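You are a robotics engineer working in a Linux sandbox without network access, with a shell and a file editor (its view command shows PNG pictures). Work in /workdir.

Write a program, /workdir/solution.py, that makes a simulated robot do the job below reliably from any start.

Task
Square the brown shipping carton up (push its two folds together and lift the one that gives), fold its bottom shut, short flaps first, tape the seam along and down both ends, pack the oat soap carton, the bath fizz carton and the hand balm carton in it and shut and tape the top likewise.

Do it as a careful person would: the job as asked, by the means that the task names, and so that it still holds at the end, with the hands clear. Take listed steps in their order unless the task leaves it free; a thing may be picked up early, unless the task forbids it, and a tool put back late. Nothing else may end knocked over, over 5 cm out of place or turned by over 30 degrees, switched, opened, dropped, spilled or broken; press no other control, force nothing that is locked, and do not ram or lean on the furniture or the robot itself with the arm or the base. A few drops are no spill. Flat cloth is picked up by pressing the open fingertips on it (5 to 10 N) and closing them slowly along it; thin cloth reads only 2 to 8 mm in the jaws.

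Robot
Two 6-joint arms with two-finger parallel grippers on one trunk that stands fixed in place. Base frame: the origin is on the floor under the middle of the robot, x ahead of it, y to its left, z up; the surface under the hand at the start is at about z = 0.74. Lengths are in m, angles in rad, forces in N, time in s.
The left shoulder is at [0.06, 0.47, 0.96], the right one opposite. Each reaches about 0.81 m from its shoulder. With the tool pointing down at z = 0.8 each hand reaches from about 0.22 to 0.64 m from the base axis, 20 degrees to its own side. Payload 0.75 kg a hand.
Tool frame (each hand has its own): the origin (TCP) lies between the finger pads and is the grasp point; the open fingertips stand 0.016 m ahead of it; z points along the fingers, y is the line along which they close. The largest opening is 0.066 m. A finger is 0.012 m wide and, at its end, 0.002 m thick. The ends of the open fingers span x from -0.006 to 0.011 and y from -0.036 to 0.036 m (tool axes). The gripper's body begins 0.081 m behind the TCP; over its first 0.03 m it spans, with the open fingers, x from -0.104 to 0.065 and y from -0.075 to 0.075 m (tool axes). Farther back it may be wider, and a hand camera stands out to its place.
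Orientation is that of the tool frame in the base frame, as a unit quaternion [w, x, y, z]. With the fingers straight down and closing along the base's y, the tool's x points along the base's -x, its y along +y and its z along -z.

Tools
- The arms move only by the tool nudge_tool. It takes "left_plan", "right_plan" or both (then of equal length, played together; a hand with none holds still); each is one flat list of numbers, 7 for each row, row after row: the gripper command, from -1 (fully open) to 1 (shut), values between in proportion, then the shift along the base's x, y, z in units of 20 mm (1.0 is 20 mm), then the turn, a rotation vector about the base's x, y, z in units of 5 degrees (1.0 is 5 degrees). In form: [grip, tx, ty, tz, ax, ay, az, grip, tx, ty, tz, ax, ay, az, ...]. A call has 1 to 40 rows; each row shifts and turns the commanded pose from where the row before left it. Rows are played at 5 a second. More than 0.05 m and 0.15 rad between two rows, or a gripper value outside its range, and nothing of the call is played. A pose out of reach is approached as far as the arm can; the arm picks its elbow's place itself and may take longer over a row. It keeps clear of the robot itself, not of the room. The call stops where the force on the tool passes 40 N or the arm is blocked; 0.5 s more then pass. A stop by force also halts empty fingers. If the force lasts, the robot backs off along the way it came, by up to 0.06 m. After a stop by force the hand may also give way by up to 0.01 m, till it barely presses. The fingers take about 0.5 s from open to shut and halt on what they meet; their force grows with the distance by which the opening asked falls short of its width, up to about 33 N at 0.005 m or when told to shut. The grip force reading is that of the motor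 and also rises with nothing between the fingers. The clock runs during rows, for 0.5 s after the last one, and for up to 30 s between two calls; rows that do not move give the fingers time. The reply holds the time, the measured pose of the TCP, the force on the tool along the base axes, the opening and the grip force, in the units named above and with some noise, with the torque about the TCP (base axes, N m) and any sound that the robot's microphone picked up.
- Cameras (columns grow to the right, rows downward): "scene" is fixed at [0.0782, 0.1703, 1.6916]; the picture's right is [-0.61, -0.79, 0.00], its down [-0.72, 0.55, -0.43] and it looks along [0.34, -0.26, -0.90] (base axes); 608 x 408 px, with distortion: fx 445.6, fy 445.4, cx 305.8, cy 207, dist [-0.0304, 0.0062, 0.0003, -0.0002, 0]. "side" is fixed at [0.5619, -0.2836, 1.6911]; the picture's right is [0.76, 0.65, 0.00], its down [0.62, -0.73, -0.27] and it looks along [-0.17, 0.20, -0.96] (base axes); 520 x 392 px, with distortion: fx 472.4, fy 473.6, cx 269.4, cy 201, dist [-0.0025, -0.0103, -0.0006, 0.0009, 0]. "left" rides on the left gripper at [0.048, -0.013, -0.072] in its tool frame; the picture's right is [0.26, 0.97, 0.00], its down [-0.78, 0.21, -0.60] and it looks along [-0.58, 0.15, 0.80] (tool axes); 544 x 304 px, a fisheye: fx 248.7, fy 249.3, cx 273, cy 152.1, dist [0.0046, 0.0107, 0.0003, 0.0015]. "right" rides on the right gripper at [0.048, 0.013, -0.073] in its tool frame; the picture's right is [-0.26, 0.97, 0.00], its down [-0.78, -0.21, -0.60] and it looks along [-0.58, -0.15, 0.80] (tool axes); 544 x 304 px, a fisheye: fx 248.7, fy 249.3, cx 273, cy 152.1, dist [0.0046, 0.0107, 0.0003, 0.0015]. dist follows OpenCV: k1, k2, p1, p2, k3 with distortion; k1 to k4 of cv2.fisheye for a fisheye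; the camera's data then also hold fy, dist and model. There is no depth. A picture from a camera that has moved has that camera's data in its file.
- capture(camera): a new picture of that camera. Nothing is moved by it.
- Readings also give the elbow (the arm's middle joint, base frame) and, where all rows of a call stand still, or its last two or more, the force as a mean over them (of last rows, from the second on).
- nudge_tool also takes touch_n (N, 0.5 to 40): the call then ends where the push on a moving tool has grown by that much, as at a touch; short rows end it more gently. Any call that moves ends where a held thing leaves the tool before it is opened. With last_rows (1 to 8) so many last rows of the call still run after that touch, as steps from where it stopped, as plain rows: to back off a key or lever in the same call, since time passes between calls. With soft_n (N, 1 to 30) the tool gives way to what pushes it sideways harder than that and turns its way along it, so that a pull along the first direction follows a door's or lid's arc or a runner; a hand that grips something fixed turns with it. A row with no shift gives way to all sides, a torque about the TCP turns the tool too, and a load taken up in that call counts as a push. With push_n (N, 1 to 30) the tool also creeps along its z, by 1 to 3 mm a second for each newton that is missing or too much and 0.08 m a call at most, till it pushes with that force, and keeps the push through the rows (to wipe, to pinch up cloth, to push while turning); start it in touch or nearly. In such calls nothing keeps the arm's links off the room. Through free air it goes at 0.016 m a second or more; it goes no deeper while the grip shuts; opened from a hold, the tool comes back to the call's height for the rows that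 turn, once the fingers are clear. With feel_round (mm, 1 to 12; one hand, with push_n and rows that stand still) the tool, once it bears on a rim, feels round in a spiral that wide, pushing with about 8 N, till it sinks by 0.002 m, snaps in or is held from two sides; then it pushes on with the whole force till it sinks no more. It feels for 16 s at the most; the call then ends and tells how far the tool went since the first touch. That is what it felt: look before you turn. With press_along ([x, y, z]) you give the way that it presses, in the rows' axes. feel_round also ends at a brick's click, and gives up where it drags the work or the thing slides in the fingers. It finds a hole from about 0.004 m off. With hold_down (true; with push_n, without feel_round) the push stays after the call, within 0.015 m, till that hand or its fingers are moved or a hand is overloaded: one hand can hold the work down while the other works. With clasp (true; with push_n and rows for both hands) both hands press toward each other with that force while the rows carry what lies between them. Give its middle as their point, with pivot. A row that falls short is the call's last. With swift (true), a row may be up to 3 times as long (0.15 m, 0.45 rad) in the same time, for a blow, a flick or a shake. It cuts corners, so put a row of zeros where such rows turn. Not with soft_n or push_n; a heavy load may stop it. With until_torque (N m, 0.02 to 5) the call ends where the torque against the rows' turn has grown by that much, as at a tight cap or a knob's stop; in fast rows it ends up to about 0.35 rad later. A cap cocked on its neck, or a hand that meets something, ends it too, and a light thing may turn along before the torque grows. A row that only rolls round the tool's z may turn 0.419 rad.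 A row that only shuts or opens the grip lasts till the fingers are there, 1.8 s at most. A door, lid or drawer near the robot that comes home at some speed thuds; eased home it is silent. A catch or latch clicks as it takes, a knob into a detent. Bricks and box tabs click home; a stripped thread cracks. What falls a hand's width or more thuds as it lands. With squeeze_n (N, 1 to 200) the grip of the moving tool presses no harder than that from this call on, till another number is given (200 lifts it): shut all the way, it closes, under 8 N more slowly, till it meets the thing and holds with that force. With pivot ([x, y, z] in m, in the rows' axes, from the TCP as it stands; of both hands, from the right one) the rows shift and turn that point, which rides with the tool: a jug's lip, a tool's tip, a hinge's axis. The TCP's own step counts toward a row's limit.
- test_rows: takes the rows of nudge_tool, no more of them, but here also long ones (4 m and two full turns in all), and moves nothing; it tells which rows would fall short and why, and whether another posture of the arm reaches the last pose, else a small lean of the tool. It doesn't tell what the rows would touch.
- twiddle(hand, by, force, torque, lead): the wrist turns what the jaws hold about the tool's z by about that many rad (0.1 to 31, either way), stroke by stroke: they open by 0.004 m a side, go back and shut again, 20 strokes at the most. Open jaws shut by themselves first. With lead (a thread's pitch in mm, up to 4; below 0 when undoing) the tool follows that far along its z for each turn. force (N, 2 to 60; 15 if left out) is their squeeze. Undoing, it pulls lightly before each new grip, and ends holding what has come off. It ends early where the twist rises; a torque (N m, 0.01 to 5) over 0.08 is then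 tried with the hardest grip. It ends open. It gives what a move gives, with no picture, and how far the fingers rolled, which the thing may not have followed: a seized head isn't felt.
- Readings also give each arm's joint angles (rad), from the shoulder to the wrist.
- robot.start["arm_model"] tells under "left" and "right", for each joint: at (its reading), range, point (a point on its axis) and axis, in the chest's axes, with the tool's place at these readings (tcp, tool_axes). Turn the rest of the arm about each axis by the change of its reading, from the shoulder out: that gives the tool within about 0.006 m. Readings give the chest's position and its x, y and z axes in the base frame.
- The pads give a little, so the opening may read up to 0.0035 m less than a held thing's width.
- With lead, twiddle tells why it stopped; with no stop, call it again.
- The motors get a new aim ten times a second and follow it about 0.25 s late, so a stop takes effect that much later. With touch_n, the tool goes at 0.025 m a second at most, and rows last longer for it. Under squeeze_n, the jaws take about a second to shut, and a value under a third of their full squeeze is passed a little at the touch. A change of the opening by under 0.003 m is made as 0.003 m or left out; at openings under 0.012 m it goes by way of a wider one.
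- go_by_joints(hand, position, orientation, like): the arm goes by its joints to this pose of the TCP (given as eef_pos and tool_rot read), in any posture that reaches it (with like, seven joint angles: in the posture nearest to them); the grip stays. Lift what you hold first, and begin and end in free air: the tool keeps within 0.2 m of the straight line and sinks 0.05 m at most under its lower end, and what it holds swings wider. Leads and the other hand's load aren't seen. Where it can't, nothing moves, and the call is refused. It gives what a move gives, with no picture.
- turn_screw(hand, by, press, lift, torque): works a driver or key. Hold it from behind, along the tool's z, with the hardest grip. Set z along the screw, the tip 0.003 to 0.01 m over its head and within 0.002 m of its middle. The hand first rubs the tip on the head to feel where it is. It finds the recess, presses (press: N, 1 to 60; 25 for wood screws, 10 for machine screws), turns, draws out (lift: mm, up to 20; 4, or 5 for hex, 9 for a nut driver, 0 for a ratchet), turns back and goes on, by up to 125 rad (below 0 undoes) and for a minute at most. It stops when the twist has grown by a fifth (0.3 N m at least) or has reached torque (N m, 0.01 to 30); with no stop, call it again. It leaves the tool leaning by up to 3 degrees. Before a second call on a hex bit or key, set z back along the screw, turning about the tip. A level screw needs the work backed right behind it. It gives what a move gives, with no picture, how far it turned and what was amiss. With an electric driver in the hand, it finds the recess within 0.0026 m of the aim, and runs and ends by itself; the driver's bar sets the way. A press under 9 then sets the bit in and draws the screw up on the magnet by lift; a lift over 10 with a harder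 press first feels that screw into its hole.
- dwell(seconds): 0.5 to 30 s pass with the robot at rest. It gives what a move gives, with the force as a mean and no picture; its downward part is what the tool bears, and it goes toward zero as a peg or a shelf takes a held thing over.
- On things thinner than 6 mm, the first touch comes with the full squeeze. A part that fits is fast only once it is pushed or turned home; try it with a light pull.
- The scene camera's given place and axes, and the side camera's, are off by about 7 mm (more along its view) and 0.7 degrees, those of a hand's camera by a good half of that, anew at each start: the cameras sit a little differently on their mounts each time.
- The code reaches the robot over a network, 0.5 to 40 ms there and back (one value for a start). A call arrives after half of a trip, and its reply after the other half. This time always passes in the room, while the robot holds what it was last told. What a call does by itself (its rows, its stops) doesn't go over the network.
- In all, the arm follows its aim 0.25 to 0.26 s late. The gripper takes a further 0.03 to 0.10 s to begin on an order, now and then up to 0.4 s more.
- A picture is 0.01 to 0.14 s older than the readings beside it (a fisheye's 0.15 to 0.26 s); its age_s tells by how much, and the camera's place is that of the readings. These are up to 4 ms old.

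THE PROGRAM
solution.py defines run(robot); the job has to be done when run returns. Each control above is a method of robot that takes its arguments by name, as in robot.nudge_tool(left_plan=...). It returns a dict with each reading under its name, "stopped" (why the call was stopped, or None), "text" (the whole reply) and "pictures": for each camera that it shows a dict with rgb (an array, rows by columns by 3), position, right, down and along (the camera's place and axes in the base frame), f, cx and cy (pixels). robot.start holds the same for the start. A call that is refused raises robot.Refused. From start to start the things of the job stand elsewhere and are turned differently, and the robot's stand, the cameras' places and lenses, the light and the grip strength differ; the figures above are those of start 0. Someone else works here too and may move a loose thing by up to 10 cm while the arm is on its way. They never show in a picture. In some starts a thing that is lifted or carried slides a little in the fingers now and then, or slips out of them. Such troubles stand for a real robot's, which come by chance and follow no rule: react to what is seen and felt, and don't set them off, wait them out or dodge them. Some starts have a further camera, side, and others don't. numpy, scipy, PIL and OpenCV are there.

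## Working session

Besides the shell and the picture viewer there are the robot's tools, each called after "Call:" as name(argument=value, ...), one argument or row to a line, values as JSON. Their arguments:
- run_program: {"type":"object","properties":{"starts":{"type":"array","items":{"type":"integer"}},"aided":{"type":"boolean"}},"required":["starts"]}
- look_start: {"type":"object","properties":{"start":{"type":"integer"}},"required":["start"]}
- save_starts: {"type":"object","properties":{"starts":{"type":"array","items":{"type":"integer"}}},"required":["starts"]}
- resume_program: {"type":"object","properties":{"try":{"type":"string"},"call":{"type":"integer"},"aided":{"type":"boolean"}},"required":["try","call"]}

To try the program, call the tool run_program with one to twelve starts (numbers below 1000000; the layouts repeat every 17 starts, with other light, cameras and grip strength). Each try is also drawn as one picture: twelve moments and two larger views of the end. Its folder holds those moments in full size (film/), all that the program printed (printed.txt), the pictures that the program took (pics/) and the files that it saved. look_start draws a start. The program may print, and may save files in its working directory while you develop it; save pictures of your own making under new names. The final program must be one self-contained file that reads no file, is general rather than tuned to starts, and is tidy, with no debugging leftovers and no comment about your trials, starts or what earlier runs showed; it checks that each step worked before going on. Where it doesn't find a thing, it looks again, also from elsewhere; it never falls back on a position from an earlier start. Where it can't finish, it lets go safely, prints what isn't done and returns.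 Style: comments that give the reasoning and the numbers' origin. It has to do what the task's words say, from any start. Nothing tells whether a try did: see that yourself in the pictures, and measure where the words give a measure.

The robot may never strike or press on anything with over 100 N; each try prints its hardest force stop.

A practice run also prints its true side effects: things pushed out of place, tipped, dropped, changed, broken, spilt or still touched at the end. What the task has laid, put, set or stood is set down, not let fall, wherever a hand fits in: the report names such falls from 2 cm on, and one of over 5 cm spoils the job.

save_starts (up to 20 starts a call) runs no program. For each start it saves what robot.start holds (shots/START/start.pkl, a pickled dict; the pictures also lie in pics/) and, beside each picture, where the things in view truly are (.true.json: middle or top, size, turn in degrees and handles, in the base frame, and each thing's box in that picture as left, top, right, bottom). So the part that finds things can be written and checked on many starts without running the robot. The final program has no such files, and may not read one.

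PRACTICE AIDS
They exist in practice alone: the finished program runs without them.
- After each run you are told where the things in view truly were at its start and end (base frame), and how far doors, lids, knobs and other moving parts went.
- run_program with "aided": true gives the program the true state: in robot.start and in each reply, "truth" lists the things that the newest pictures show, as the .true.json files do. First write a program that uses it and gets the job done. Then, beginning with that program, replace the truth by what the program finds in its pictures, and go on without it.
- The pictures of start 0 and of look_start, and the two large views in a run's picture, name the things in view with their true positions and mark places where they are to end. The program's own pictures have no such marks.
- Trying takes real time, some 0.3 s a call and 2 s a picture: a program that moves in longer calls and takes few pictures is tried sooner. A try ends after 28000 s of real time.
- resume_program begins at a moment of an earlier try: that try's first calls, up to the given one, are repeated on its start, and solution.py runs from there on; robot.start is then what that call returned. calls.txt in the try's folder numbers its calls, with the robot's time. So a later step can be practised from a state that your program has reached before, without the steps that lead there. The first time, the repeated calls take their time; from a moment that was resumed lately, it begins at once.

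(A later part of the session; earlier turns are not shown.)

```bash
cd /workdir && cat src/30_camera.py src/40_vision.py
```

```text
# ======================================================================================
# The hand cameras and their calibration
# ======================================================================================

class View:
    """A picture from a hand's camera, with the readings that tell where it was taken."""

    def __init__(self, rig, arm, rest=2):
        rig.move({arm: arm.aim}, rest=rest)  # the picture is up to 0.26 s older than the readings
        picture = rig.call("capture", camera=arm.name)["pictures"][arm.name]
        self.arm, self.rgb, self.dist = arm, picture["rgb"], picture["dist"]
        self.focal, self.centre = vec(picture["f"], picture["fy"]), vec(picture["cx"], picture["cy"])
        self.angles, self.residue, self.gap = arm.angles, arm.residue, arm.gap
        self.place()
        self.develop()

    def develop(self):
        """Colours as logarithms, which shadows only shift, and a mask without the robot."""
        rgb = cv2.GaussianBlur(self.rgb.astype(np.float32), (0, 0), 0.8)
        red, green, blue = np.moveaxis(np.log(rgb + 12), -1, 0)
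        # Wood, card and tape differ only in warmth; tint is whatever leads off that line.
        self.warmth = red - blue
        self.tint = red - green - 0.43 * self.warmth
        self.tones = np.dstack([(red + green + blue) / 3, 2.5 * self.warmth, 3 * self.tint])
        grey = (np.abs(self.tint) < 0.12) & (np.abs(self.warmth) < 0.2)
        dark = (rgb.max(-1) < np.where(grey, 105, 45)).astype(np.uint8)
        robot = cv2.morphologyEx(dark, cv2.MORPH_OPEN, np.ones((5, 5), np.uint8))
        self.clear = 1 - cv2.dilate(robot, np.ones((7, 7), np.uint8))

    def place(self):
        errors = self.arm.errors
        hand, mount = self.arm.links(self.angles + errors[:6])[0], MOUNT[self.arm.name]
        self.hand = Frame(hand.p + self.residue, hand.R)
        self.eye = self.hand @ Frame(mount.p + errors[6:9], turned(errors[9:12]) @ mount.R)

    def spread(self, angle):
        """The fisheye's distortion factor at an angle off its axis."""
        return 1 + sum(k * angle ** (2 * n + 2) for n, k in enumerate(self.dist))

    def pixels(self, points):
        local = self.eye.local(points)
        out = length(local[..., :2]) + 1e-12
        angle = np.arctan2(out, local[..., 2])
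        return local[..., :2] * (angle * self.spread(angle) / out)[..., None] * self.focal + self.centre

    def read(self, image, pixels):
        """What an image of this view holds at rows of pixels, and where that can be trusted."""
        x, y = np.moveaxis(pixels.astype(np.float32), -1, 0)
        return cv2.remap(image, x, y, cv2.INTER_LINEAR), cv2.remap(self.clear, x, y, cv2.INTER_NEAREST) > 0

    def bearings(self, pixels):
        """Unit rays in the camera's own axes."""
        flat = (pixels - self.centre) / self.focal
        angle = out = length(flat) + 1e-12
        for _ in range(6):
            angle = out / self.spread(angle)
        return np.concatenate([flat * (np.sin(angle) / out)[..., None], np.cos(angle)[..., None]], -1)


def looking(arm, eye, target, roll=0.0):
    """The aim that puts a hand's camera at `eye` with `target` in view above the fingers."""
    mount = MOUNT[arm.name]
    sight = mount.R @ vec(0, -np.sin(14 * DEG), np.cos(14 * DEG))
    R = axes_from(target - eye, Rz(roll * DEG) @ -X - Z / 2) @ axes_from(sight, X).T
    return Aim(eye - R @ mount.p, R, WIDEST)


def features(views):
    """SIFT features of one camera's views, except on the fingers, which are dark in them all."""
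    lit = np.percentile([v.rgb.max(-1) for v in views], 80, axis=0) > 95
    mask = cv2.erode(lit.astype(np.uint8), np.ones((9, 9), np.uint8))
    sift = cv2.SIFT_create(1500, contrastThreshold=0.015, enable_precise_upscale=True)
    found = []
    for view in views:
        points, looks = sift.detectAndCompute(cv2.cvtColor(view.rgb, cv2.COLOR_RGB2GRAY), mask)
        if len(points) > 10:
            found.append((view, view.bearings(np.array([p.pt for p in points])),
                          np.sqrt(looks / looks.sum(1, keepdims=True))))
    return found


def matches(first, second, gate, ratio):
    """Bearings of features that look alike and whose rays pass within `gate` rad of each other."""
    (a, bearings_a, looks_a), (b, bearings_b, looks_b) = first, second
    rays_a, rays_b, base = bearings_a @ a.eye.R.T, bearings_b @ b.eye.R.T, unit(b.eye.p - a.eye.p)
    normals = unit(np.cross(base, rays_a))
    meet = ((np.abs(normals @ rays_b.T) < gate) & (np.cross(normals, base) @ rays_b.T > 0)
            & ((rays_a @ base)[:, None] > rays_b @ base - gate))
    unlike = np.sqrt(np.maximum(2 - 2 * np.where(meet, looks_a @ looks_b.T, 0), 0))
    rows = np.arange(len(unlike))
    best, second_best = np.argpartition(unlike, 1, axis=1)[:, :2].T
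    good = ((unlike[rows, best] < np.minimum(0.42, ratio * unlike[rows, second_best]))
            & (unlike.argmin(0)[best] == rows))
    return bearings_a[good], bearings_b[best[good]]


def calibrate(rig, views):
    """Find both arms' errors from the rule that two rays to one feature must meet.

    The readings are off by degrees at the wrist, which is centimetres at the fingertips, but
    mostly as constant offsets of the joints. Returns the features' places.
    """
    found = [f for arm in rig.arms for f in features([v for v in views if v.arm is arm])]
    # How large the errors are expected to be, after the robot's description.
    prior = np.tile(np.repeat([1.2 * DEG, 3 * DEG, 0.0025, 0.3 * DEG, 0.004], 3), 2)

    def leverage(view):
        """How the camera's place and turn change with each of the 30 errors."""
        own = np.hstack([view.arm.jacobian(view.angles + view.arm.errors[:6], view.eye.p),
                         np.kron(np.eye(2), view.hand.R), np.eye(6, 3)])
        return np.hstack([own * (view.arm is arm) for arm in rig.arms])

    # Each round matches anew within a narrower gate, and tolerates ever smaller misses (rad).
    for gate, ratio, tolerances in ((0.2, 0.72, np.geomspace(0.06, 0.004, 10)),
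                                    (0.02, 0.75, np.geomspace(0.008, 0.003, 4)),
                                    (0.008, 0.8, np.geomspace(0.003, 0.002, 4))):
        pairs = [(a[0], b[0], *matches(a, b, gate, ratio)) for a, b in itertools.combinations(found, 2)
                 if length(a[0].eye.p - b[0].eye.p) > 0.03]
        pairs = [pair for pair in pairs if len(pair[2]) >= 5]
        if len(pairs) < len(views):
            raise Trouble("too few features to calibrate the arms")
        for tolerance in tolerances:
            errors = np.concatenate([arm.errors for arm in rig.arms])
            normal, slope, places = np.diag(prior ** -2), errors / prior ** 2, []
            levers = {view: leverage(view) for view in views}
            for first, second, a, b in pairs:
                a, b, base = a @ first.eye.R.T, b @ second.eye.R.T, second.eye.p - first.eye.p
                na, nb, ab = np.cross(base, a), np.cross(base, b), np.cross(a, b)
                size = np.hypot(length(na), length(nb))[:, None]
                miss = (ab @ base)[:, None] / size
                by_base = ab - miss * (np.cross(a, na) + np.cross(b, nb)) / size
                by_a = np.cross(a, -nb - miss * np.cross(na, base) / size)
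                by_b = np.cross(b, na - miss * np.cross(nb, base) / size)
                J = (np.hstack([-by_base, by_a]) @ levers[first] + np.hstack([by_base, by_b]) @ levers[second]) / size
                weighted = J / (1 + (miss / tolerance) ** 2) ** 2 / (3 * tolerance) ** 2
                normal, slope = normal + weighted.T @ J, slope + weighted.T @ miss[:, 0]
                sure = (np.abs(miss[:, 0]) < tolerance) & (length(ab) > 0.15)
                places.append((first.eye.p + a * ((nb * ab).sum(1) / length(ab) ** 2)[:, None])[sure])
            rig.left.errors, rig.right.errors = np.split(errors - np.linalg.solve(normal, slope), 2)
            for view in views:
                view.place()
    return np.vstack(places)


# Camera place, spot looked at on the table, and roll in degrees. The set swings every joint
# widely, as the calibration needs, and stays 0.16 m above the table. It shows the goods
# (left), the carton (middle) and the tape gun (right) from at least three sides each.
SURVEY = {
    "left": ((0.21, 0.34, 1.16, 0.43, 0.19, 70), (0.28, 0.39, 0.98, 0.47, -0.16, 80),
             (0.45, 0.40, 0.99, 0.49, -0.06, 30), (0.25, 0.31, 0.96, 0.51, -0.20, -70),
             (0.32, 0.11, 0.98, 0.46, -0.22, -70), (0.35, 0.07, 1.03, 0.51, -0.16, -70),
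             (0.39, -0.04, 1.11, 0.45, -0.21, 80), (0.38, 0.03, 1.11, 0.41, 0.13, 60),
             (0.30, 0.18, 1.16, 0.46, 0.16, -70)),
    "right": ((0.35, -0.04, 1.01, 0.47, -0.07, 10), (0.35, -0.15, 1.03, 0.49, -0.13, 80),
              (0.41, -0.13, 1.09, 0.53, -0.72, -70), (0.37, -0.27, 1.16, 0.57, -0.62, -50),
              (0.22, -0.28, 1.03, 0.50, -0.14, -80), (0.21, -0.35, 0.99, 0.52, -0.12, -80),
              (0.21, -0.53, 0.96, 0.55, -0.20, 80), (0.23, -0.60, 0.99, 0.49, -0.05, -30),
              (0.38, -0.60, 1.22, 0.53, -0.46, -70))}


def survey(rig, scatter=0.0):
    """Look round with each hand in turn; `scatter` varies the places for a second round."""
    views = []
    for arm in rig.right, rig.left:
        rig.park(rig.other(arm))
        for *eye, x, y, roll in SURVEY[arm.name]:
            eye = eye + scatter * rig.random.uniform((-1, -1, 0), (0, 1, 1))
            rig.travel(arm, looking(arm, eye, vec(x, y, TABLE), roll), bend=1)
            views.append(View(rig, arm))
    return views
# ======================================================================================
# Finding known shapes in pictures. A shape is an array of parallelograms, four corners
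# each: their borders are the edges to look for, and they hide what lies behind them.
# ======================================================================================

def plate(corner, first, second):
    return corner + np.array([0 * first, first, first + second, second])


def line(start, end):
    return np.array([start, end, end, start], float)


def cuboid(size, middle=(0, 0, 0)):
    sides = np.diag(size)
    return np.array([plate(middle - sides.sum(0) / 2 + far * sides[k], sides[k - 1], sides[k - 2])
                     for k in range(3) for far in (0, 1)])


def ring(radius, middle):
    points = middle + radius * Rz(np.linspace(0, 2 * np.pi, 25)) @ X
    return np.array([line(a, b) for a, b in zip(points, points[1:])])


def edges_of(shape):
    return np.stack([shape, np.roll(shape, -1, 1)], 2).reshape(-1, 2, 3)


def stations(shape, spacing):
    """Evenly spaced spots on the shape's distinct edges: which edge, and how far along it."""
    edges = edges_of(shape)
    spans = length(edges[:, 1] - edges[:, 0])
    distinct = np.unique(edges.mean(1).round(4), axis=0, return_index=True)[1]
    counts = [(k, max(1, int(spans[k] / spacing))) for k in distinct if spans[k] > 0.002]
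    return (np.concatenate([np.full(n, k) for k, n in counts]),
            np.concatenate([0.06 + 0.88 * (np.arange(n) + 0.5) / n for _, n in counts]))


def points_on(shape, which, part):
    start, end = np.moveaxis(edges_of(shape)[which], 1, 0)
    return start + (end - start) * part[:, None], unit(end - start)


def hidden(eye, points, shape):
    """Which points lie more than 3 mm behind one of the shape's plates."""
    corner, first, second = shape[:, 0], shape[:, 1] - shape[:, 0], shape[:, 3] - shape[:, 0]
    normal, rays = np.cross(first, second), points - eye
    part = ((corner - eye) * normal).sum(1) / (rays @ normal.T + 1e-15)
    hit = eye + part[..., None] * rays[:, None] - corner
    behind = (part > 0) & ((1 - part) * length(rays)[:, None] > 0.003)
    for across in np.cross(second, normal), np.cross(normal, first):
        share = (hit * across).sum(2) / (length(normal) ** 2 + 1e-15)
        behind &= np.abs(share - 0.5) < 0.49
    return behind.any(1)


def edge_candidates(view, image, points, tangents, reach):
    """Look across each point's edge, `reach` pixels either way, for steps in the image.

    Returns the unit normals in the picture, the steps' offsets and weights, and which points
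    could be looked at.
    """
    pixels = view.pixels(points)
    along = view.pixels(points + 0.001 * tangents) - pixels
    normals = unit(along[:, ::-1] * (1, -1) + 1e-9)
    offsets = np.arange(-reach - 1.5, reach + 1.6, 0.5)
    across = pixels[:, None] + normals[:, None] * offsets[:, None]
    strips, valid = zip(*(view.read(image, across + k * normals[:, None, ::-1] * (1, -1)) for k in (-2, 0, 2)))
    strip, valid = np.atleast_3d(np.mean(strips, 0)), np.all(valid, 0)
    steps = length(strip[:, 4:] - strip[:, :-4]) * (valid[:, 4:] & valid[:, :-4])
    before, step, after = steps[:, :-2], steps[:, 1:-1], steps[:, 2:]
    peak = (step >= before) & (step > after) & (before > 0) & (after > 0)
    refined = offsets[3:-3] + 0.25 * peak * (before - after) / np.minimum(before - 2 * step + after, -1e-6)
    # Steps under 0.04 are grain; above 0.2 they all count much the same.
    weights = peak * np.clip((step - 0.04) / (step + 0.1), 0, 1)
    return normals, refined, weights, valid[:, len(offsets) // 2] & (length(along) > 0.15)


def fit(shape_at, guess, spread, images, reaches=(12, 8, 5, 3, 2.5), behind=()):
    """Adjust the numbers of `shape_at(*numbers)` until its edges lie on those in the images.

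    `spread` is how far off each guess may be, `images` maps views to what is searched in them,
    and `behind` holds further plates that block the sight. Returns the numbers, the share of
    the visible edges that was found, and the numbers' uncertainty.
    """
    numbers, spread = np.array(guess, float), np.array(spread, float)
    for reach in reaches:
        shape = shape_at(*numbers)
        spots = stations(shape, 0.007)
        points, tangents = points_on(shape, *spots)
        nudged = np.array([points_on(shape_at(*(numbers + 0.001 * step)), *spots)[0] for step in np.diag(spread)])
        rows = []
        for view, image in images.items():
            seen = ~hidden(view.eye.p, points, np.array([*shape, *behind])) & (view.eye.local(points)[:, 2] > 0.02)
            if seen.any():
                normals, offsets, weights, usable = edge_candidates(view, image, points[seen], tangents[seen], reach)
                J = ((view.pixels(nudged[:, seen]) - view.pixels(points[seen])) * normals).sum(2).T / 0.001
                if usable.any():
                    rows.append((J[usable], offsets[usable], weights[usable]))
        if not rows:
            return numbers, 0.0, spread
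        J, offsets, weights = map(np.vstack, zip(*rows))
        change = np.zeros(len(numbers))
        for blur in np.geomspace(0.6 * reach, max(0.8, 0.2 * reach), 6):
            likely = weights * np.exp(-0.5 * ((offsets - (J @ change)[:, None]) / blur) ** 2)
            weighted = J.T / (likely.sum(1) + 0.15) / (2 * blur) ** 2
            normal = weighted * likely.sum(1) @ J + np.eye(len(numbers))
            change = np.linalg.solve(normal, weighted @ (likely * offsets).sum(1) - (numbers - guess) / spread)
        numbers = numbers + change * spread
    found = (likely.max(1) > 0.15).sum() / (len(likely) + 10)
    return numbers, found, spread * np.sqrt(np.diag(np.linalg.inv(normal)))


def tones(views):
    return {view: view.tones for view in views}


def level_grid(middle, reach, height, cell):
    steps = np.arange(-round(reach / cell), round(reach / cell) + 1) * cell
    return np.stack(np.broadcast_arrays(middle[0] + steps[:, None], middle[1] + steps, height), -1)


def likely_places(shape, views, middle, reach, yaws, count=4):
    """The best (x, y, yaw) for a shape on the table, by trying all within `reach` of `middle`.

    The pictures are laid onto the plane of each level edge. A step there counts for the shape
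    if it runs the edge's way, and against it if it runs across, so that clutter cancels.
    """
    cell = 0.003
    points, tangents = points_on(shape, *stations(shape, 0.015))
    level = np.abs(tangents[:, 2]) < 0.1
    points, tangents = points[level], tangents[level]
    span = 2 * round(reach / cell) + 1
    margin = int(length(points[:, :2]).max() / cell) + 1
    heights, layers = (points[:, 2] / 0.008).round(), {}
    for height in set(heights):
        grid = level_grid(middle, reach + margin * cell, TABLE + points[heights == height, 2].mean(), cell)
        total, seen = 0, 1
        for view in views:
            image, valid = view.read(cv2.GaussianBlur(view.tones, (0, 0), 1), view.pixels(grid))
            valid = cv2.erode(valid.astype(np.uint8), np.ones((3, 3), np.uint8))
            slope = np.gradient(image, axis=0) + 1j * np.gradient(image, axis=1)
            total, seen = total + valid * (slope ** 2).sum(2) / (length(slope) ** 2 + 0.04 ** 2), seen + valid
        layers[height] = gaussian_filter(total / seen, 1.2)
    scores = np.zeros((len(yaws), span, span))
    for score, yaw in zip(scores, yaws):
        cells = (points @ Rz(yaw).T / cell).round().astype(int) + margin
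        turns = np.exp(-2j * (np.arctan2(tangents[:, 1], tangents[:, 0]) + yaw))
        for (i, j, _), turn, height in zip(cells, turns, heights):
            score -= (layers[height][i:i + span, j:j + span] * turn).real
    peaks = np.argwhere(scores == maximum_filter(scores, (5, 9, 9)))
    best = peaks[np.argsort(-scores[tuple(peaks.T)])[:count]]
    return [(*(middle[:2] + (peak[1:] - span // 2) * cell), yaws[peak[0]]) for peak in best]


# Each colour is a set of conditions on warmth and tint, met where they are above zero.
COLOURS = {"yellow": lambda w, t: (-0.11 - t, (w - 0.3) / 2, t + 0.43 * w + 0.12),
           "purple": lambda w, t: (t - 0.13, 0.05 - w),
           "teal": lambda w, t: ((-0.35 - w) / 2, -0.15 - t),
           "red": lambda w, t: ((t - 0.25) / 2, (w - 0.5) / 2),
           "orange": lambda w, t: ((w - 0.75) / 2, t + 0.17)}


def painted(views, colour):
    """For each view an image that is 1 on the colour and 0 elsewhere, with the print filled in."""
    return {view: cv2.morphologyEx(np.clip(np.min(COLOURS[colour](view.warmth, view.tint), 0) / 0.12 + 0.5, 0, 1),
                                   cv2.MORPH_CLOSE, np.ones((5, 5), np.uint8)) for view in views}


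def patches(images, middle, reach, height):
    """Patches of a level plane on which most views show the colour, largest first."""
    grid = level_grid(middle, reach, height, 0.004)
    votes, seen = 0, 0.3
    for view, image in images.items():
        colour, valid = view.read(image, view.pixels(grid))
        valid = valid * unit(view.eye.p - grid)[..., 2] ** 2  # steep views tell the most
        votes, seen = votes + valid * colour, seen + valid
    count, labels = cv2.connectedComponents((votes / seen > 0.5).astype(np.uint8))
    return sorted((grid[labels == k] for k in range(1, count) if (labels == k).sum() > 25), key=len, reverse=True)
```

```bash
cd /workdir && cat src/50_things.py src/55_cell.py
```

```text
# ======================================================================================
# The things on the table. Their sizes were measured in calibrated pictures.
# ======================================================================================

# The carton's frame lies on the table under its middle: u (x) runs along its length, away
# from the left arm, and v (y) across it. Sizes are between the middles of the walls.
HALF_LENGTH, HALF_WIDTH, DEPTH, FLAP, CARD = 0.112, 0.077, 0.101, 0.076, 0.0035
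UNDER = 0.004        # the short flaps hinge this much lower, to go under the long ones
RIGHT_FOLD = 0.26    # u of the flat carton's far fold; its near one is at -END
END = HALF_LENGTH + CARD / 2  # u of an end wall's outer face
# Flap angles from upright, inward: the short ones at -u and +u, the long ones at -v and +v.
OPEN, TUCKED, SHUT = DEG * vec(0, 0, 0, 0), DEG * vec(90, 90, 0, 0), DEG * vec(90, 90, 90, 90)


def flat_shape():
    """The border of the upper layer: a short and a long wall, with slots between their flaps."""
    half = 0.001 * vec((-113, 0, 6), (-113, 50, 6), (-109, 50, 6), (-109, 123.5, 6), (38, 123.5, 11),
                       (38, 51, 11), (42, 51, 12), (42, 126.5, 12), (256, 126.5, 12), (256, 50, 12),
                       (260, 50, 12), (260, 0, 12))
    return np.array([line(a, b) for border in (half, half * (1, -1, 1)) for a, b in zip(border, border[1:])])


def tube_shape(upper, lower):
    """The squared carton about its middle, with the flaps at both ends folded as given.
    A crease that was never folded does not show, so there the flap is part of its wall."""
    plates = []
    for side in -1, 1:
        for long, out, along, half in ((0, side * X, Y, HALF_LENGTH), (1, side * Y, X, HALF_WIDTH)):
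            width, rise = HALF_LENGTH + HALF_WIDTH - half, DEPTH / 2 - UNDER * (1 - long)
            corner, ends = half * out - width * along, []
            for up, angles in (Z, upper), (-Z, lower):
                angle = angles[2 * long + (side > 0)]
                ends.append((rise if angle else rise + FLAP) * up)
                if angle:
                    plates.append(plate(corner + rise * up + 0.002 * along, (2 * width - 0.004) * along,
                                        FLAP * (np.cos(angle) * up - np.sin(angle) * out)))
            plates.append(plate(corner + ends[1], 2 * width * along, ends[0] - ends[1]))
    return np.array(plates)


@dataclass(frozen=True)
class Carton:
    """Where the carton is and how far the work on it has got."""

    frame: Frame
    posture: str = "flat"  # then "lying" (squared), "bottom up" and "upright"
    flaps: np.ndarray = field(default_factory=OPEN.copy)  # those at its upper end
    skew: float = 0.0      # how far its end walls, going up or toward +v, lean toward +u

    def but(self, **changes):
        return replace(self, **changes)

    @property
    def rim(self):
        """Height of the upper long flaps' hinges; bottom up, it stands on its top flaps."""
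        return DEPTH + (FLAP if self.posture == "bottom up" else CARD)

    @property
    def mouth(self):
        return self.frame @ Frame(self.rim * Z, np.eye(3))

    def shape(self):
        if self.posture == "flat":
            return flat_shape()
        shape = tube_shape(self.flaps, SHUT if self.posture == "upright" else OPEN)
        leaning = np.array([X, Rz(-self.skew) @ Y, Z])
        if self.posture == "lying":
            return (shape + HALF_WIDTH * Y) @ leaning @ Rx(90 * DEG).T + CARD / 2 * Z
        return shape @ leaning + (self.rim - DEPTH / 2) * Z

    def outline(self):
        """Points along all its edges."""
        shape = self.frame.world(self.shape())
        return points_on(shape, *stations(shape, 0.02))[0]

    def blocks(self):
        corners = self.shape().reshape(-1, 3)
        return [Block(corners.min(0) - CARD / 2, corners.max(0) + CARD / 2, self.frame)]


def find_carton(views, expected, reach=0.12, turn=36 * DEG):
    """The carton near where it is expected, the share of its edges found, and its height error."""
    def carton_at(x, y, yaw, height, skew, *flaps):
        return expected.but(frame=on_table(x, y, yaw, height), skew=skew, flaps=flaps * np.sign(expected.flaps))

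    def shape_at(*numbers):
        carton = carton_at(*numbers)
        return carton.frame.world(carton.shape())

    yaws = expected.frame.yaw + np.arange(-turn, turn + DEG, 3 * DEG)
    fits = [fit(shape_at, (*place, 0, expected.skew, *expected.flaps), (0.01, 0.01, 3 * DEG, 0.003, *[6 * DEG] * 5),
                tones(views), (16, 12, 8, 5, 3, 2.5))
            for place in likely_places(expected.shape(), views, expected.frame.p, reach, yaws)]
    (x, y, yaw, height, *angles), found, doubt = max(fits, key=lambda result: result[1])
    # One face alone can fit well and still leave the place open.
    return carton_at(x, y, yaw, 0, *angles), found * (doubt[:2].max() < 0.0015), height


# The goods: name, colour of the pack, size. They lie on a board 8 mm thick.
GOODS = {"oat soap carton": ("yellow", vec(0.086, 0.052, 0.032)),
         "bath fizz carton": ("purple", vec(0.104, 0.048, 0.040)),
         "hand balm carton": ("teal", vec(0.128, 0.038, 0.034))}
BOARD = vec(0.18, 0.24, 0.008)


def find_good(views, name, near, reach, floor=TABLE, behind=()):
    """A pack as a block with its long side along x, or None. It may have tipped on its side."""
    colour, size = GOODS[name]
    images, results = painted(views, colour), []
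    for patch in patches(images, near, reach, floor + 0.02)[:2]:
        middle = patch.mean(0)
        along = np.linalg.svd(patch - middle, full_matrices=False)[2][0]
        for sides, turn in itertools.product((size, size[[0, 2, 1]]), (0, 35 * DEG, -35 * DEG)):
            def shape_at(*numbers):
                return on_table(*numbers).world(cuboid(sides))

            spread = (0.02, 0.02, 20 * DEG, 0.004)
            guess = (*middle[:2], np.arctan2(along[1], along[0]) + turn, floor - TABLE + sides[2] / 2)
            numbers, outline, _ = fit(shape_at, guess, spread, images, (20, 12, 8, 5, 3), behind)
            numbers, edges, _ = fit(shape_at, numbers, spread, tones(views), (3, 2.5), behind)
            if outline > 0.3 and edges > 0.5:
                results.append((outline + edges, Block(-sides / 2, sides / 2, on_table(*numbers))))
            if outline + edges > 1.3:
                break
    return max(results, key=lambda result: result[0])[1] if results else None


def find_board(views, goods):
    """The board under the goods, which lie in a row across it."""
    middle = np.mean([good.frame.p for good in goods], 0)
    shape = plate(BOARD * (-0.5, -0.5, 1), BOARD * X, BOARD * Y)[None]
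    cover = np.vstack([good.frame.world(cuboid(2 * good.half)) for good in goods])
    fits = [fit(lambda *numbers: on_table(*numbers).world(shape), place, (0.01, 0.01, 3 * DEG), tones(views),
                (8, 5, 3), cover) for place in likely_places(shape, views, middle, 0.06, np.arange(0, 180, 4) * DEG, 2)]
    return Block(BOARD * (-0.5, -0.5, 0), BOARD * (0.5, 0.5, 1), on_table(*max(fits, key=lambda r: r[1])[0]))


# The tape gun's frame: origin in the middle of its roller, x toward its nose, y toward the
# roll, z along the roller. It lies on its side, with z up.
ROLLER, ROLL = 0.012, vec(-0.1048, 0.0593, 0)
HANDLE, HANDLE_SIZE = vec(-0.2283, 0.0308, 0), vec(0.127, 0.019, 0.0275)
GUN_HEIGHT, GUN_WEIGHT, GUN_MIDDLE = 0.028, 4.5, vec(-0.115, 0.045, 0)
GUN_SHAPE = np.vstack([ring(0.054, ROLL + 0.026 * Z), ring(0.0365, ROLL + 0.0275 * Z), cuboid(HANDLE_SIZE, HANDLE)])


def gun_blocks(frame):
    return [Block(ROLL - (0.052, 0.052, 0.028), ROLL + (0.052, 0.052, 0.029), frame),
            Block(vec(-0.175, -0.002, -0.028), vec(-0.05, 0.06, -0.022), frame),  # side plate
            Block(vec(-0.05, -0.012, -0.028), vec(0.012, 0.03, 0.027), frame),    # tape, roller and blade
            Block(HANDLE - HANDLE_SIZE / 2, HANDLE + HANDLE_SIZE / 2, frame)]


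def find_gun(views, near, reach):
    """The frame of the gun as it lies, or None. The red handle and hub give the first guess."""
    results = []
    for patch in patches(painted(views, "red"), near, reach, TABLE + 0.045)[:3]:
        middle = patch.mean(0)
        _, extent, (along, *_) = np.linalg.svd(patch - middle, full_matrices=False)
        for turn in (0, np.pi) if extent[0] > 2 * extent[1] else ():
            yaw = np.arctan2(along[1], along[0]) + turn
            numbers, found, _ = fit(lambda *n: on_table(*n).world(GUN_SHAPE - HANDLE), (*middle[:2], yaw, GUN_HEIGHT),
                                    (0.015, 0.015, 6 * DEG, 0.003), tones(views), (16, 12, 8, 5, 3, 2.5))
            frame = on_table(*numbers) @ Frame(-HANDLE, np.eye(3))
            if found > 0.55 and patches(painted(views, "orange"), frame(*ROLL), 0.04, TABLE + 0.045):
                results.append((found, frame))
    return max(results, key=lambda result: result[0])[1] if results else None


def find_leaflet(points, random):
    """The instruction sheet that leans behind the work: the steep plane with the most features."""
    points = points[(np.abs(points - (0.75, -0.2, TABLE + 0.15)) < (0.3, 0.45, 0.13)).all(1)]
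    trios = points[random.integers(len(points), size=(400, 3))]
    normals = unit(np.cross(trios[:, 1] - trios[:, 0], trios[:, 2] - trios[:, 0]) + 1e-12)
    near = np.abs(normals @ points.T - (normals * trios[:, 0]).sum(1)[:, None]) < 0.004
    face = points[near[np.argmax(near.sum(1) * (np.abs(normals[:, 2]) < 0.8))]]
    back = np.linalg.svd(face - face.mean(0), full_matrices=False)[2][2]
    frame = Frame(face.mean(0), axes_from(back * np.sign(back[0]), Z))
    low, high = np.percentile(frame.local(face), (0.5, 99.5), axis=0)
    return Block(vec(low[0] - 0.05, low[1] - 0.025, -0.002), vec(high[0] + 0.03, high[1] + 0.025, 0.1), frame)
# ======================================================================================
# Knowing where the things are, and choosing where to work
# ======================================================================================

@dataclass(frozen=True)
class Way:
    """The aims that a hand will pass, in the frame of its work. It may take any style among
    the `swivels` and `spins` (see `Aim.within`), and come close to the things it `touches`."""

    arm: Arm
    aims: list
    swivels: tuple = (0,)
    spins: tuple = (0,)
    touches: tuple = ("carton",)
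    holds: np.ndarray = None  # points on what it will then carry, in the tool's axes


@dataclass(frozen=True)
class Needs:
    """What a step needs of the carton's site: ways for the hands, and room for `swept` points.
    The search for a site begins at the `usual` one, which follows from the arms' reach."""

    ways: list
    swept: np.ndarray
    usual: Frame = None


class Cell(Rig):
    """The rig, together with what it knows of the things."""

    def __init__(self, robot):
        super().__init__(robot)
        self.carton = self.gun = None

    def note_carton(self, carton):
        self.carton, self.things["carton"] = carton, carton.blocks()

    def note_gun(self, frame):
        self.gun, self.things["gun"] = frame, gun_blocks(frame)

    def judge(self, way, site, enough=1.0, floor=-np.inf):
        """The best style for a way at a site: its ease, the style, and the wrist's bend.

        An ease of 1 means 10 degrees short of every joint's end and 15 mm clear of all things.
        The search ends at `enough`, and spends no time on what is under `floor`.
        """
        arm, blocks, best = way.arm, self.blocks(*way.touches), (floor, None, None)
        for style in itertools.product(way.swivels, way.spins):
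            aims = [aim.within(site, *style) for aim in way.aims]
            room, bend = arm.best_bend(aims)
            ease = room / (10 * DEG)
            for aim in aims:
                if ease > best[0]:
                    points = arm.shape(arm.solve(aim.tip, aim.R, bend), aim.gap, bare=0.03)
                    if way.holds is not None:
                        points = np.vstack([points, Frame(aim.tip, aim.R).world(way.holds)])
                    ease = min(ease, clearance(points, blocks) / 0.015)
            if ease > best[0]:
                best = ease, style, bend
            if ease >= enough:
                break
        return best

    def ease(self, needs, site, floor=-np.inf):
        """The least ease among the ways and the swept room of `needs`, up to 1."""
        least = min(1, clearance(site.world(needs.swept), self.blocks("table", "carton")) / 0.015)
        for way in needs.ways:
            if least > floor:
                least = min(least, self.judge(way, site, least, floor)[0])
        return least

    def look(self, arm, target, distance=0.34, unlike=()):
        """A picture of `target` from a free place near the hand, but away from earlier views."""
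        def cost(aim):
            eye = Frame(aim.tip, aim.R)(*MOUNT[arm.name].p)
            novelty = min([0.15] + [length(eye - view.eye.p) for view in unlike])
            return np.abs(arm.solve(aim.tip, aim.R) - arm.q) @ SWING - 8 * novelty

        other = self.other(arm)
        neighbour = cKDTree(other.shape(other.q, other.gap))
        aims = [looking(arm, target + distance * unit(self.random.uniform((-1, -1, 0.7), 1)), target,
                        self.random.uniform(-100, 100)) for _ in range(400)]
        for aim in sorted(aims, key=cost):
            q = arm.solve(aim.tip, aim.R)
            if arm.room(q) > 8 * DEG:
                points = arm.shape(q, WIDEST)
                sight = np.linspace(aim.tip, target, 8)
                if clearance(points, self.blocks()) > 0.04 and neighbour.query([*points, *sight])[0].min() > 0.05:
                    self.travel(arm, aim, bend=1)
                    return [View(self, arm)]
        return []


def identify(cell, views, points):
    """Find every thing in the calibrated views, and level the calibration on their heights."""
    carton, found, height = find_carton(views, Carton(on_table(0.4, -0.15, -90 * DEG)), 0.22, 66 * DEG)
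    goods = {name: find_good(views, name, vec(0.45, 0.1), 0.4, TABLE + BOARD[2]) for name in GOODS}
    gun = find_gun(views, vec(0.45, -0.5), 0.4)
    missing = [name for name, thing in {"flat carton": found > 0.55, "tape gun": gun, **goods}.items() if not thing]
    if missing:
        raise Trouble("cannot find the " + " and the ".join(missing))
    level = np.mean([height, gun.p[2] - TABLE - GUN_HEIGHT]
                    + [good.frame.p[2] - good.half[2] - TABLE - BOARD[2] for good in goods.values()])
    for arm in cell.arms:
        arm.errors[14] -= level
        arm.aim = arm.aim.shifted(-level * Z)
    for view in views:
        view.place()
    cell.note_carton(carton)
    cell.note_gun(on_table(*gun.p[:2], gun.yaw, GUN_HEIGHT))
    cell.things.update({name: [good] for name, good in goods.items()})
    cell.things["board"] = [find_board(views, goods.values())]
    cell.things["leaflet"] = [find_leaflet(points - level * Z, cell.random)]


def take_stock(cell):
    """Calibrate the arms and find the things; what is missed is looked for from other places."""
    # Until they are found: room for low things anywhere, and for tall ones at the back.
    cell.things["unknown"] = [Block((0.15, -0.8, 0.7), (1, 0.6, 0.86)), Block((0.55, -0.6, 0.7), (1, 0.2, 1.01))]
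    cell.park(*cell.arms)
    views = survey(cell, scatter=0.03 if cell.left.errors.any() else 0.0)
    identify(cell, views, calibrate(cell, views))
    del cell.things["unknown"]


def locate(cell, expected, *arms):
    """Find the carton, first from where the given hands are, then from ever more places."""
    views = [View(cell, arm) for arm in arms]
    for reach in 0.03, 0.12, 0.12, 0.2:
        if views:
            carton, found, _ = find_carton(views, expected, reach)
            if found > 0.55:
                cell.note_carton(carton)
                return views
        for arm in cell.arms:
            views += cell.look(arm, expected.outline().mean(0), unlike=views)
    raise Trouble(f"cannot find the carton {expected.posture}")


def apart(first, second):
    """About how far a carton's ends move between two frames."""
    return length(first.p - second.p) + HALF_LENGTH * abs(wrapped(first.yaw - second.yaw))


def between(first, second, part):
    return on_table(*(first.p + part * (second.p - first.p))[:2], first.yaw + part * wrapped(second.yaw - first.yaw))


class Stance:
    """Hands that have gone to the first aims of their ways, and now work in the site's frame."""

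    def __init__(self, cell, site, *ways):
        self.cell, self.site, self.styles = cell, site, {}
        choices = [cell.judge(way, site, enough=1.2) for way in ways]
        if min(ease for ease, _, _ in choices) <= 0:
            raise Trouble("the hands have no room there")
        for way, (_, style, bend) in zip(ways, choices):
            self.styles[way.arm] = style
            cell.travel(way.arm, way.aims[0].within(site, *style), bend)

    def move(self, ways, **options):
        return self.cell.move({arm: [aim.within(self.site, *self.styles[arm]) for aim in listed(way)]
                               for arm, way in ways.items()}, **options)

    def tip(self, arm):
        return self.site.local(arm.tip)


def stand_by(cell, *ways):
    """Take a stance at the carton and look once more: someone may have moved it meanwhile."""
    stance = Stance(cell, cell.carton.frame, *ways)
    views = locate(cell, cell.carton, *stance.styles)
    if apart(stance.site, cell.carton.frame) > 0.015:
        raise Trouble("the carton was not where it had been seen")
    if len(views) > len(ways):  # the hands have had to look from elsewhere
        return Stance(cell, cell.carton.frame, *ways)
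    stance.site = cell.carton.frame
    return stance
```

```bash
cd /workdir && cat src/60_moving.py src/62_squaring.py src/64_flaps.py src/66_taping.py
```

```text
# ======================================================================================
# Moving the carton. The two arms share only a small part of the table, so each step first
# has the carton brought to a site that suits it.
#
# A fingertip has a good hold on card when it points within 16 degrees of square at it, or
# when it is tipped so far that the finger's back touches. In between it slides.
# ======================================================================================

SWIVELS, EITHER_WAY = (0, -12, 12, -24, 24), (0, 180)


def sliding(cell, goal, arm, touch, push, swivels=SWIVELS):
    """A hand's way while the carton slides to `goal`, in the frame of its present site:
    above, near, touching, pushing along in stages, and back out."""
    start = cell.carton.frame
    stages = [start.inverse() @ between(start, goal, part) for part in np.linspace(0, 1, 5)]
    coming = [touch.shifted(0.08 * Z - 0.04 * unit(push)), touch.shifted(-0.015 * unit(push)), touch]
    along = [touch.but(push=push).within(stage) for stage in stages]
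    return Way(arm, coming + along + [aim.within(stages[-1]) for aim in coming[::-1]], swivels, EITHER_WAY)


def dragging(cell, goal):
    """The flat carton under the right fingertips. They cannot turn it; they only twist on it."""
    touch = Aim(vec((RIGHT_FOLD - END) / 2, 0, 0.012), slanted(90, 0), WIDEST)
    return [sliding(cell, goal, cell.right, touch, -7 * Z, (0, -45, 45, 90))]


def clasping(cell, goal):
    """The carton's ends between the backs of the fingers, below where the tape comes."""
    lean = 0.085 * np.tan(cell.carton.skew) if cell.carton.posture == "lying" else 0
    spots = (vec(lean - END, 0, 0.085), 35), (vec(lean + END, 0, 0.085), 35)
    if cell.carton.posture == "flat":  # off the middle, where the platform leaves the right hand room
        spots = (vec(-END, 0, 0.002), 32), (vec(RIGHT_FOLD, 0.04, 0.002), 25)
    squeeze = 6 * unit(spots[0][0] - spots[1][0])
    return [sliding(cell, goal, arm, Aim(tip, slanted(90 + 90 * arm.side, slant, 90 * arm.side)), arm.side * squeeze)
            for arm, (tip, slant) in zip(cell.arms, spots)]


def shift(cell, goal, means):
    """Slide the carton over the table to `goal`, and look where it has got to."""
    stance = stand_by(cell, *means(cell, goal))
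    ways = means(cell, goal)
    stance.move({way.arm: way.aims[1] for way in ways}, rest=2)
    cell.trim(*stance.styles, tries=1)
    stance.move({way.arm: way.aims[2:-2] for way in ways}, step=0.008, turn=2.5 * DEG)
    stance.move({way.arm: way.aims[-2:] for way in ways}, step=0.015, rest=0)
    cell.note_carton(cell.carton.but(frame=goal))
    locate(cell, cell.carton, *stance.styles)


def choose_site(cell, needs, means):
    """A site with good ease that is not needlessly far, and its ease: by trying at random,
    first round the usual site and then ever closer round the best one."""
    here, best = cell.carton.frame, (-np.inf, None, None)
    outline = here.local(cell.carton.outline())
    for k, scale in enumerate([0, *[1] * 80, *np.geomspace(1, 0.1, 250)]):
        near = needs.usual if k <= 80 else best[1]
        x, y, yaw = (*near.p[:2], near.yaw) + scale * cell.random.normal(size=3) * (0.04, 0.04, 12 * DEG)
        site = on_table(x, y, here.yaw if means is dragging else yaw)
        floor = best[0] + apart(here, site)
        ease = cell.ease(needs, site, floor) if floor < 1 else floor
        if ease > floor:
            # The way there needs only half as much ease as the work.
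            passed = [here.local(between(here, site, part).world(outline)) for part in (0.5, 0.75)]
            ease = min(ease, 2 * cell.ease(Needs(means(cell, site), np.vstack(passed)), here, floor / 2))
        if ease > floor:
            best = ease - apart(here, site), site, ease
    return best[1:]


def bring(cell, needs, means=clasping, least=0.15):
    """Try to have the carton stand where `needs` are met with at least that ease."""
    for _ in range(5):
        now = cell.ease(needs, cell.carton.frame)
        site, best = choose_site(cell, needs, means) if now < 0.7 else (None, 0)
        if now > max(least, 0.6 * best) or best < least:
            break
        shift(cell, site, means)
    return cell.ease(needs, cell.carton.frame) > least
# ======================================================================================
# Squaring the carton up, and rolling it over
# ======================================================================================

OVERBENT = 135 * DEG  # the creases spring back by some 45 degrees, so the walls go this far


def at_left_fold(out=0.0, up=0.0, push=0.0, slant=30):
    """Fingertips as a stop for the left fold. Pressed to the table, they cannot ride over it."""
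    return Aim(vec(-END - out, 0, up), slanted(0, slant, -90), push=vec(push, 0, 0 if up else -4))


def at_right_fold(angle, out=0.0, up=0.0, push=0.0):
    """Fingertips on the right fold, which swings about the far end of the wall on the table.

    At first they must meet the edge of the upper layer, 9 mm up; the lower one only locks.
    """
    tip = vec(RIGHT_FOLD - 0.15, 0, 0.009 + up) + (0.15 + out) * (Ry(-angle) @ X)
    return Aim(tip, slanted(180, min(45, 22 + 0.3 * angle / DEG), 90), push=-push * X)


def in_the_notch(angle, out=0.0, press=0.0):
    """The same fold has become a corner, with a notch between the edges of its two walls."""
    return at_right_fold(angle, out, up=-0.005).but(push=-press * vec(0.25, 0, 1))


def squaring_needs(cell):
    stages = [Carton(BASE, "lying", skew=90 * DEG - angle) for angle in DEG * vec(2, 20, 40, 90, 135)]
    rising = [in_the_notch(angle) for angle in np.linspace(0, OVERBENT, 4)[1:]]
    return Needs([Way(cell.left, [at_left_fold(0.04, 0.1), at_left_fold(0.012), at_left_fold(slant=38)], SWIVELS[:3], EITHER_WAY),
                  Way(cell.right, [at_right_fold(0, 0.03, 0.1), at_right_fold(0, 0.012), *rising], SWIVELS[:3], EITHER_WAY)],
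                 np.vstack([stage.outline() for stage in stages]), on_table(0.39, -0.16, -85 * DEG))


def prise_open(cell, stance):
    """Push the folds together and lift the right one, until the layers part."""
    left, right = cell.arms

    def squeeze(angle, force, up):
        stance.move({left: at_left_fold(push=force), right: at_right_fold(angle * DEG, up=up, push=force)}, step=0.005, rest=2)
        if max(length(arm.tip - arm.aim.tip) for arm in cell.arms) > 0.02:
            raise Trouble("a fingertip slipped off its fold")
        return length(right.tip - left.tip)

    # The layer's edge is 3.5 mm thick, which is too fine for the pictures: feel for the table.
    stance.move({left: at_left_fold(0.012, 0.02), right: at_right_fold(0, 0.015, 0.02)})
    stance.move({left: [at_left_fold(0.007, 0.003), at_left_fold(0.006)],
                 right: [at_right_fold(0, 0.015, -0.005), at_right_fold(0, 0.015, -0.009).but(push=-5 * Z)]}, step=0.005, rest=2)
    level = stance.tip(right)[2] - 0.0007
    for height, force in (0, 19), (0.001, 22), (-0.001, 22), (0, 26), (0.0015, 26), (-0.0015, 26):
        stance.move({left: at_left_fold(0.003), right: at_right_fold(0, 0.005, level + height)}, step=0.005, rest=2)
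        cell.trim(right, within=0.0005, tries=4, only=Z)
        stance.move({right: at_right_fold(0, -0.006, level + height)}, step=0.004, rest=0)
        squeeze(0, 8, level + height)
        span = squeeze(0, force, level + height)
        # The folds come 5 mm closer by 20 degrees, unless the carton only tilts as a whole.
        if squeeze(20, 0.7 * force, level + height) < span - 0.0027:
            return
        squeeze(0, 8, level + height)
    raise Trouble("the fold did not give")


def square(cell):
    """Open the carton into a tube, and bend its walls on past square."""
    left, right = cell.arms
    needs = squaring_needs(cell)
    if not bring(cell, needs, dragging, least=0.4):
        # It has to be turned as well, which takes both hands: first drag it into their reach.
        bring(cell, Needs(clasping(cell, cell.carton.frame), Carton(BASE).outline(), needs.usual), dragging)
        bring(cell, needs)
    stance = stand_by(cell, *needs.ways)
    prise_open(cell, stance)
    # The left hand leans back as its wall comes up. Then it has to leave, and the right one
    # pins the carton to the table.
    stance.move({left: [at_left_fold(push=5, slant=slant) for slant in (30, 33, 36, 38, 38, 38)],
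                 right: [*(at_right_fold(angle * DEG, push=5) for angle in (30, 45, 60)),
                         at_right_fold(72 * DEG, up=-0.003, push=4), in_the_notch(85 * DEG).but(push=-4 * X),
                         in_the_notch(85 * DEG, press=14)]}, step=0.005, rest=2)
    if length(right.tip - right.aim.tip) > 0.02:
        raise Trouble("the walls did not come up")
    cell.bear(right, Z)
    stance.move({left: [at_left_fold(0.005, 0.003, slant=38), at_left_fold(0.03, 0.03, slant=38), at_left_fold(0.09, 0.25)]}, rest=0)
    stance.move({right: [in_the_notch(angle, press=press) for angle, press in zip(np.linspace(85 * DEG, OVERBENT, 9),
                                                                                  np.linspace(14, 8, 9))]}, step=0.007, rest=30)
    stance.move({right: [in_the_notch(angle, out) for angle, out in zip(np.linspace(OVERBENT, 70 * DEG, 7),
                                                                        np.geomspace(0.001, 0.06, 7))]}, step=0.01)
    cell.note_carton(Carton(stance.site, "lying", skew=4 * DEG))
    locate(cell, cell.carton)


def rolling(cell):
    """Ways for two hands that clasp the end walls, and roll the carton just clear of the table.

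    A quarter turn stands it up from lying, and half a turn takes it from there to upright.
    The axis lies so that the carton's weight helps: it ends hanging under the fingertips.
    """
    carton = cell.carton
    if carton.posture == "lying":
        axis, angles = vec(HALF_WIDTH * np.sin(carton.skew), -0.02, HALF_WIDTH + CARD / 2), np.arange(0, -91, -15)
    else:
        axis, angles = vec(0, 0, (DEPTH + FLAP) / 2), np.arange(-90, -271, -15)
    corners = carton.shape().reshape(-1, 3) - axis
    heights = [0.008 - (corners @ Rx((angle - angles[0]) * DEG).T)[:, 2].min() for angle in angles]
    stages = [(angles[0], axis[2]), *zip(angles, heights), (angles[-1], heights[-1] - 0.008)]
    ways = []
    for arm in cell.arms:
        # The hands point 12 degrees down from square at their walls, to keep off the table.
        along = [Aim(vec(axis[0] + arm.side * END, axis[1], height),
                     turned(carton.skew * Rx(angle * DEG) @ Y) @ slanted(90 + 90 * arm.side, 78, -arm.side * angle),
                     push=-7 * arm.side * X) for angle, height in stages]
        coming, going = ([aim.but(push=0 * X).shifted(vec(arm.side * out, 0, up))
                          for out, up in ((0.05, 0.1), (0.015, 0.003), (0, 0))] for aim in (along[0], along[-1]))
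        ways.append(Way(arm, coming + along + going[::-1], spins=(0, -90 * arm.side, 180)))
    swept = np.vstack([(carton.frame.local(carton.outline()) - axis) @ Rx((angle - angles[0]) * DEG).T + (*axis[:2], height)
                       for angle, height in stages[1::2]])
    return Needs(ways, swept, on_table(0.37, -0.2, -90 * DEG))


def roll(cell):
    needs = rolling(cell)
    bring(cell, needs)
    stance = stand_by(cell, *needs.ways)
    ways = rolling(cell).ways
    stance.move({way.arm: way.aims[1] for way in ways}, rest=2)
    cell.trim(*cell.arms)
    stance.move({way.arm: way.aims[2:4] for way in ways}, step=0.005, rest=2)
    stance.move({way.arm: way.aims[4:-3] for way in ways}, step=0.008, rest=3)
    stance.move({way.arm: way.aims[-3:] for way in ways}, step=0.01, rest=0)
    middle = (ways[0].aims[-3].tip + ways[1].aims[-3].tip) / 2 * (1, 1, 0)
    frame = stance.site @ Frame(middle, np.eye(3))
    if cell.carton.posture == "lying":
        cell.note_carton(Carton(frame, "bottom up", skew=cell.carton.skew))
    else:
        cell.note_carton(Carton(frame, "upright", skew=-cell.carton.skew))
    locate(cell, cell.carton)
# ======================================================================================
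# Folding the flaps. Aims are given in the frame of the carton's mouth, at the hinges' height.
# Opposite flaps are pushed at the same time, so that the light carton stays where it is.
# ======================================================================================

def on_flap(hinge, out, angle, radius, off, force):
    """A point `off` a flap's outer face and a force square onto it, at an angle in degrees."""
    along = np.cos(angle * DEG) * Z - np.sin(angle * DEG) * out
    normal = np.cos(angle * DEG) * out + np.sin(angle * DEG) * Z
    return hinge + radius * along + off * normal, -force * normal


def at_short_flap(arm, angle, off=0.003, force=0.0, gap=WIDEST, radius=0.05):
    """The inner finger on the flap. The outer one passes down outside the end wall."""
    out, R = arm.side * X, slanted(90 + 90 * arm.side, 22, 90 * arm.side)
    point, push = on_flap(HALF_LENGTH * out - UNDER * Z, out, angle, radius, off, force)
    return Aim(point + gap / 2 * R[:, 1] * np.sign(R[:, 1] @ out), R, gap, push)


def tucking(cell):
    return [Way(arm, [at_short_flap(arm, 0, 0.04, radius=0.13), *(at_short_flap(arm, angle, 0.015) for angle in (0, 60, 130)),
                      at_short_flap(arm, 90, 0.11)], spins=EITHER_WAY) for arm in cell.arms]


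def at_long_flap(arm, angle, off=0.006, force=0.0, radius=0.055):
    """The left hand, shut, has the far flap. The right one's open fingers keep the carton straight."""
    out = -arm.side * Y
    point, push = on_flap(HALF_WIDTH * out, out, angle, radius, off, force)
    return Aim(point, slanted(90, 28, 180), WIDEST, push) if arm.side > 0 else Aim(point, slanted(-70, 35), 0, push)


# The left hand astride the seam, holding both flaps for the tape to begin; then waiting
# aside; then pinning the carton beside the tape.
ASTRIDE = Aim(vec(-0.04, 0, CARD / 2), slanted(-35, 35), WIDEST)
ASIDE = Aim(vec(-0.01, 0.12, 0.06), slanted(-70, 48), WIDEST)
PINNING = ASIDE.but(tip=vec(0, 0.047, CARD / 2))


def folding(cell):
    after = {cell.left: [ASTRIDE, ASTRIDE.shifted(0.04 * Z), ASIDE, PINNING], cell.right: []}
    return [Way(arm, [at_long_flap(arm, 0, 0.045, radius=0.12), *(at_long_flap(arm, angle, 0.015) for angle in (0, 45, 90)),
                      *after[arm]]) for arm in cell.arms]


def at_the_mouth(cell, ways):
    """The same ways in the carton's own frame."""
    return [replace(way, aims=[aim.shifted(cell.carton.rim * Z) for aim in way.aims]) for way in ways]


def closing_needs(cell):
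    return Needs(at_the_mouth(cell, [taping(cell), *folding(cell), *tucking(cell)]),
                 cell.carton.frame.local(cell.carton.outline()), on_table(0.36, -0.13, -32 * DEG))


def stand_at_the_mouth(cell, ways):
    stance = stand_by(cell, *at_the_mouth(cell, ways))
    stance.site = cell.carton.mouth
    return stance


def tuck(cell):
    """Fold the short flaps in so far that they spring back to level, where they let the long ones pass.

    From 130 degrees on each hand pinches its flap against the end wall.
    """
    bring(cell, closing_needs(cell))
    stance = stand_at_the_mouth(cell, tucking(cell))
    stance.move({arm: at_short_flap(arm, 0, 0.016) for arm in cell.arms}, rest=2)
    cell.trim(*cell.arms)
    for angles in (0, 10, 20, 30, 45), (60, 75, 90), (100, 110, 120, 130):
        stance.move({arm: [at_short_flap(arm, angle, force=min(4, angle / 5)) for angle in angles] for arm in cell.arms},
                    step=0.005, rest=2)
        cell.trim(*cell.arms, tries=1, within=0.004)
    for angle, gap in (140, 0.05), (148, 0.035), (155, 0.024), (160, 0.018):
        stance.move({arm: at_short_flap(arm, angle, gap=gap) for arm in cell.arms},
                    step=0.004, rest=3, stops=("held thing",), squeeze_n=12)
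    stance.move({arm: at_short_flap(arm, 130) for arm in cell.arms}, step=0.006, rest=2, stops=("held thing",))
    stance.move({arm: [at_short_flap(arm, 90, 0.02), at_short_flap(arm, 90, 0.11)] for arm in cell.arms}, step=0.01)
    locate(cell, cell.carton.but(flaps=TUCKED), *cell.arms)


def fold(cell):
    """Fold the long flaps down. They spring back, so the left hand stays on them."""
    left, right = cell.arms
    stance = stand_at_the_mouth(cell, folding(cell))
    stance.move({arm: at_long_flap(arm, 0, 0.014) for arm in cell.arms}, rest=2)
    cell.trim(left, right)
    for angles in (0, 8, 16), (23, 30), (40, 50), (60, 70), (80, 90):
        stance.move({arm: [at_long_flap(arm, angle, force=min(6, angle / 3)) for angle in angles] for arm in cell.arms},
                    step=0.005, rest=2)
        cell.trim(left, right, tries=1, within=0.003)
    for arm in cell.arms:
        arm.bias = np.zeros(6)
    stance.move({right: at_long_flap(right, 90, CARD / 2, 10, 0.047).shifted(0.04 * X),
                 left: at_long_flap(left, 90, force=5)}, step=0.004, rest=2)
    lightly = ASTRIDE.but(push=-4 * Z).shifted(0.004 * Z)
    stance.move({left: [lightly.but(gap=0).shifted(vec(0.01, 0.02, 0)), lightly.but(gap=0.04), lightly]}, step=0.004, turn=3 * DEG, rest=2)
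    stance.move({left: ASTRIDE.but(push=-14 * Z)}, rest=2)
    cell.bear(left, Z)
    stance.move({right: at_long_flap(right, 90, 0.1, radius=-0.02).shifted(0.06 * X)}, step=0.012)
    return stance
# ======================================================================================
# The tape gun. Gripped at the front of its handle, it swings down between the pads until
# the handle meets the hand's bracket. So it stands upright under a slanting hand.
# ======================================================================================

def gun_grip(droop):
    """The gun's frame in the tool's axes."""
    R = Ry(-droop * DEG) @ Rx(np.pi)
    return Frame(-R @ vec(-0.186, HANDLE[1], -0.017), R)


HANGING = gun_grip(51.5)
GUN_POINTS = np.vstack([*(block.skin() for block in gun_blocks(BASE)[1:]),
                        *(ring(0.054, ROLL + 0.026 * side * Z)[:, 0] for side in (-1, 1))])


def roller_at(u, z, lean=0.0, push=(0, 0), grip=HANGING):
    """The aim that has the roller there, over the seam. The gun leans (degrees) toward -u."""
    hand = Frame(vec(u, 0, z), Ry((90 - lean) * DEG) @ Rx(90 * DEG)) @ grip.inverse()
    return Aim(hand.p, hand.R, 0.0, vec(push[0], 0, push[1]))


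def taping(cell, grip=HANGING):
    stages = ((0.17, -0.03, 0), (0.145, -0.05, 0), (0.126, 0.016, 0), (0, 0.016, 0), (-0.1, 0.016, 0), (-0.1, 0.016, 25),
              (-0.1, 0.016, 50), (-0.13, -0.065, 50), (-0.15, -0.065, 40), (-0.15, 0.03, 40))
    return Way(cell.right, [roller_at(*stage, grip=grip) for stage in stages], touches=("carton", "gun"),
               holds=grip.world(GUN_POINTS))
```

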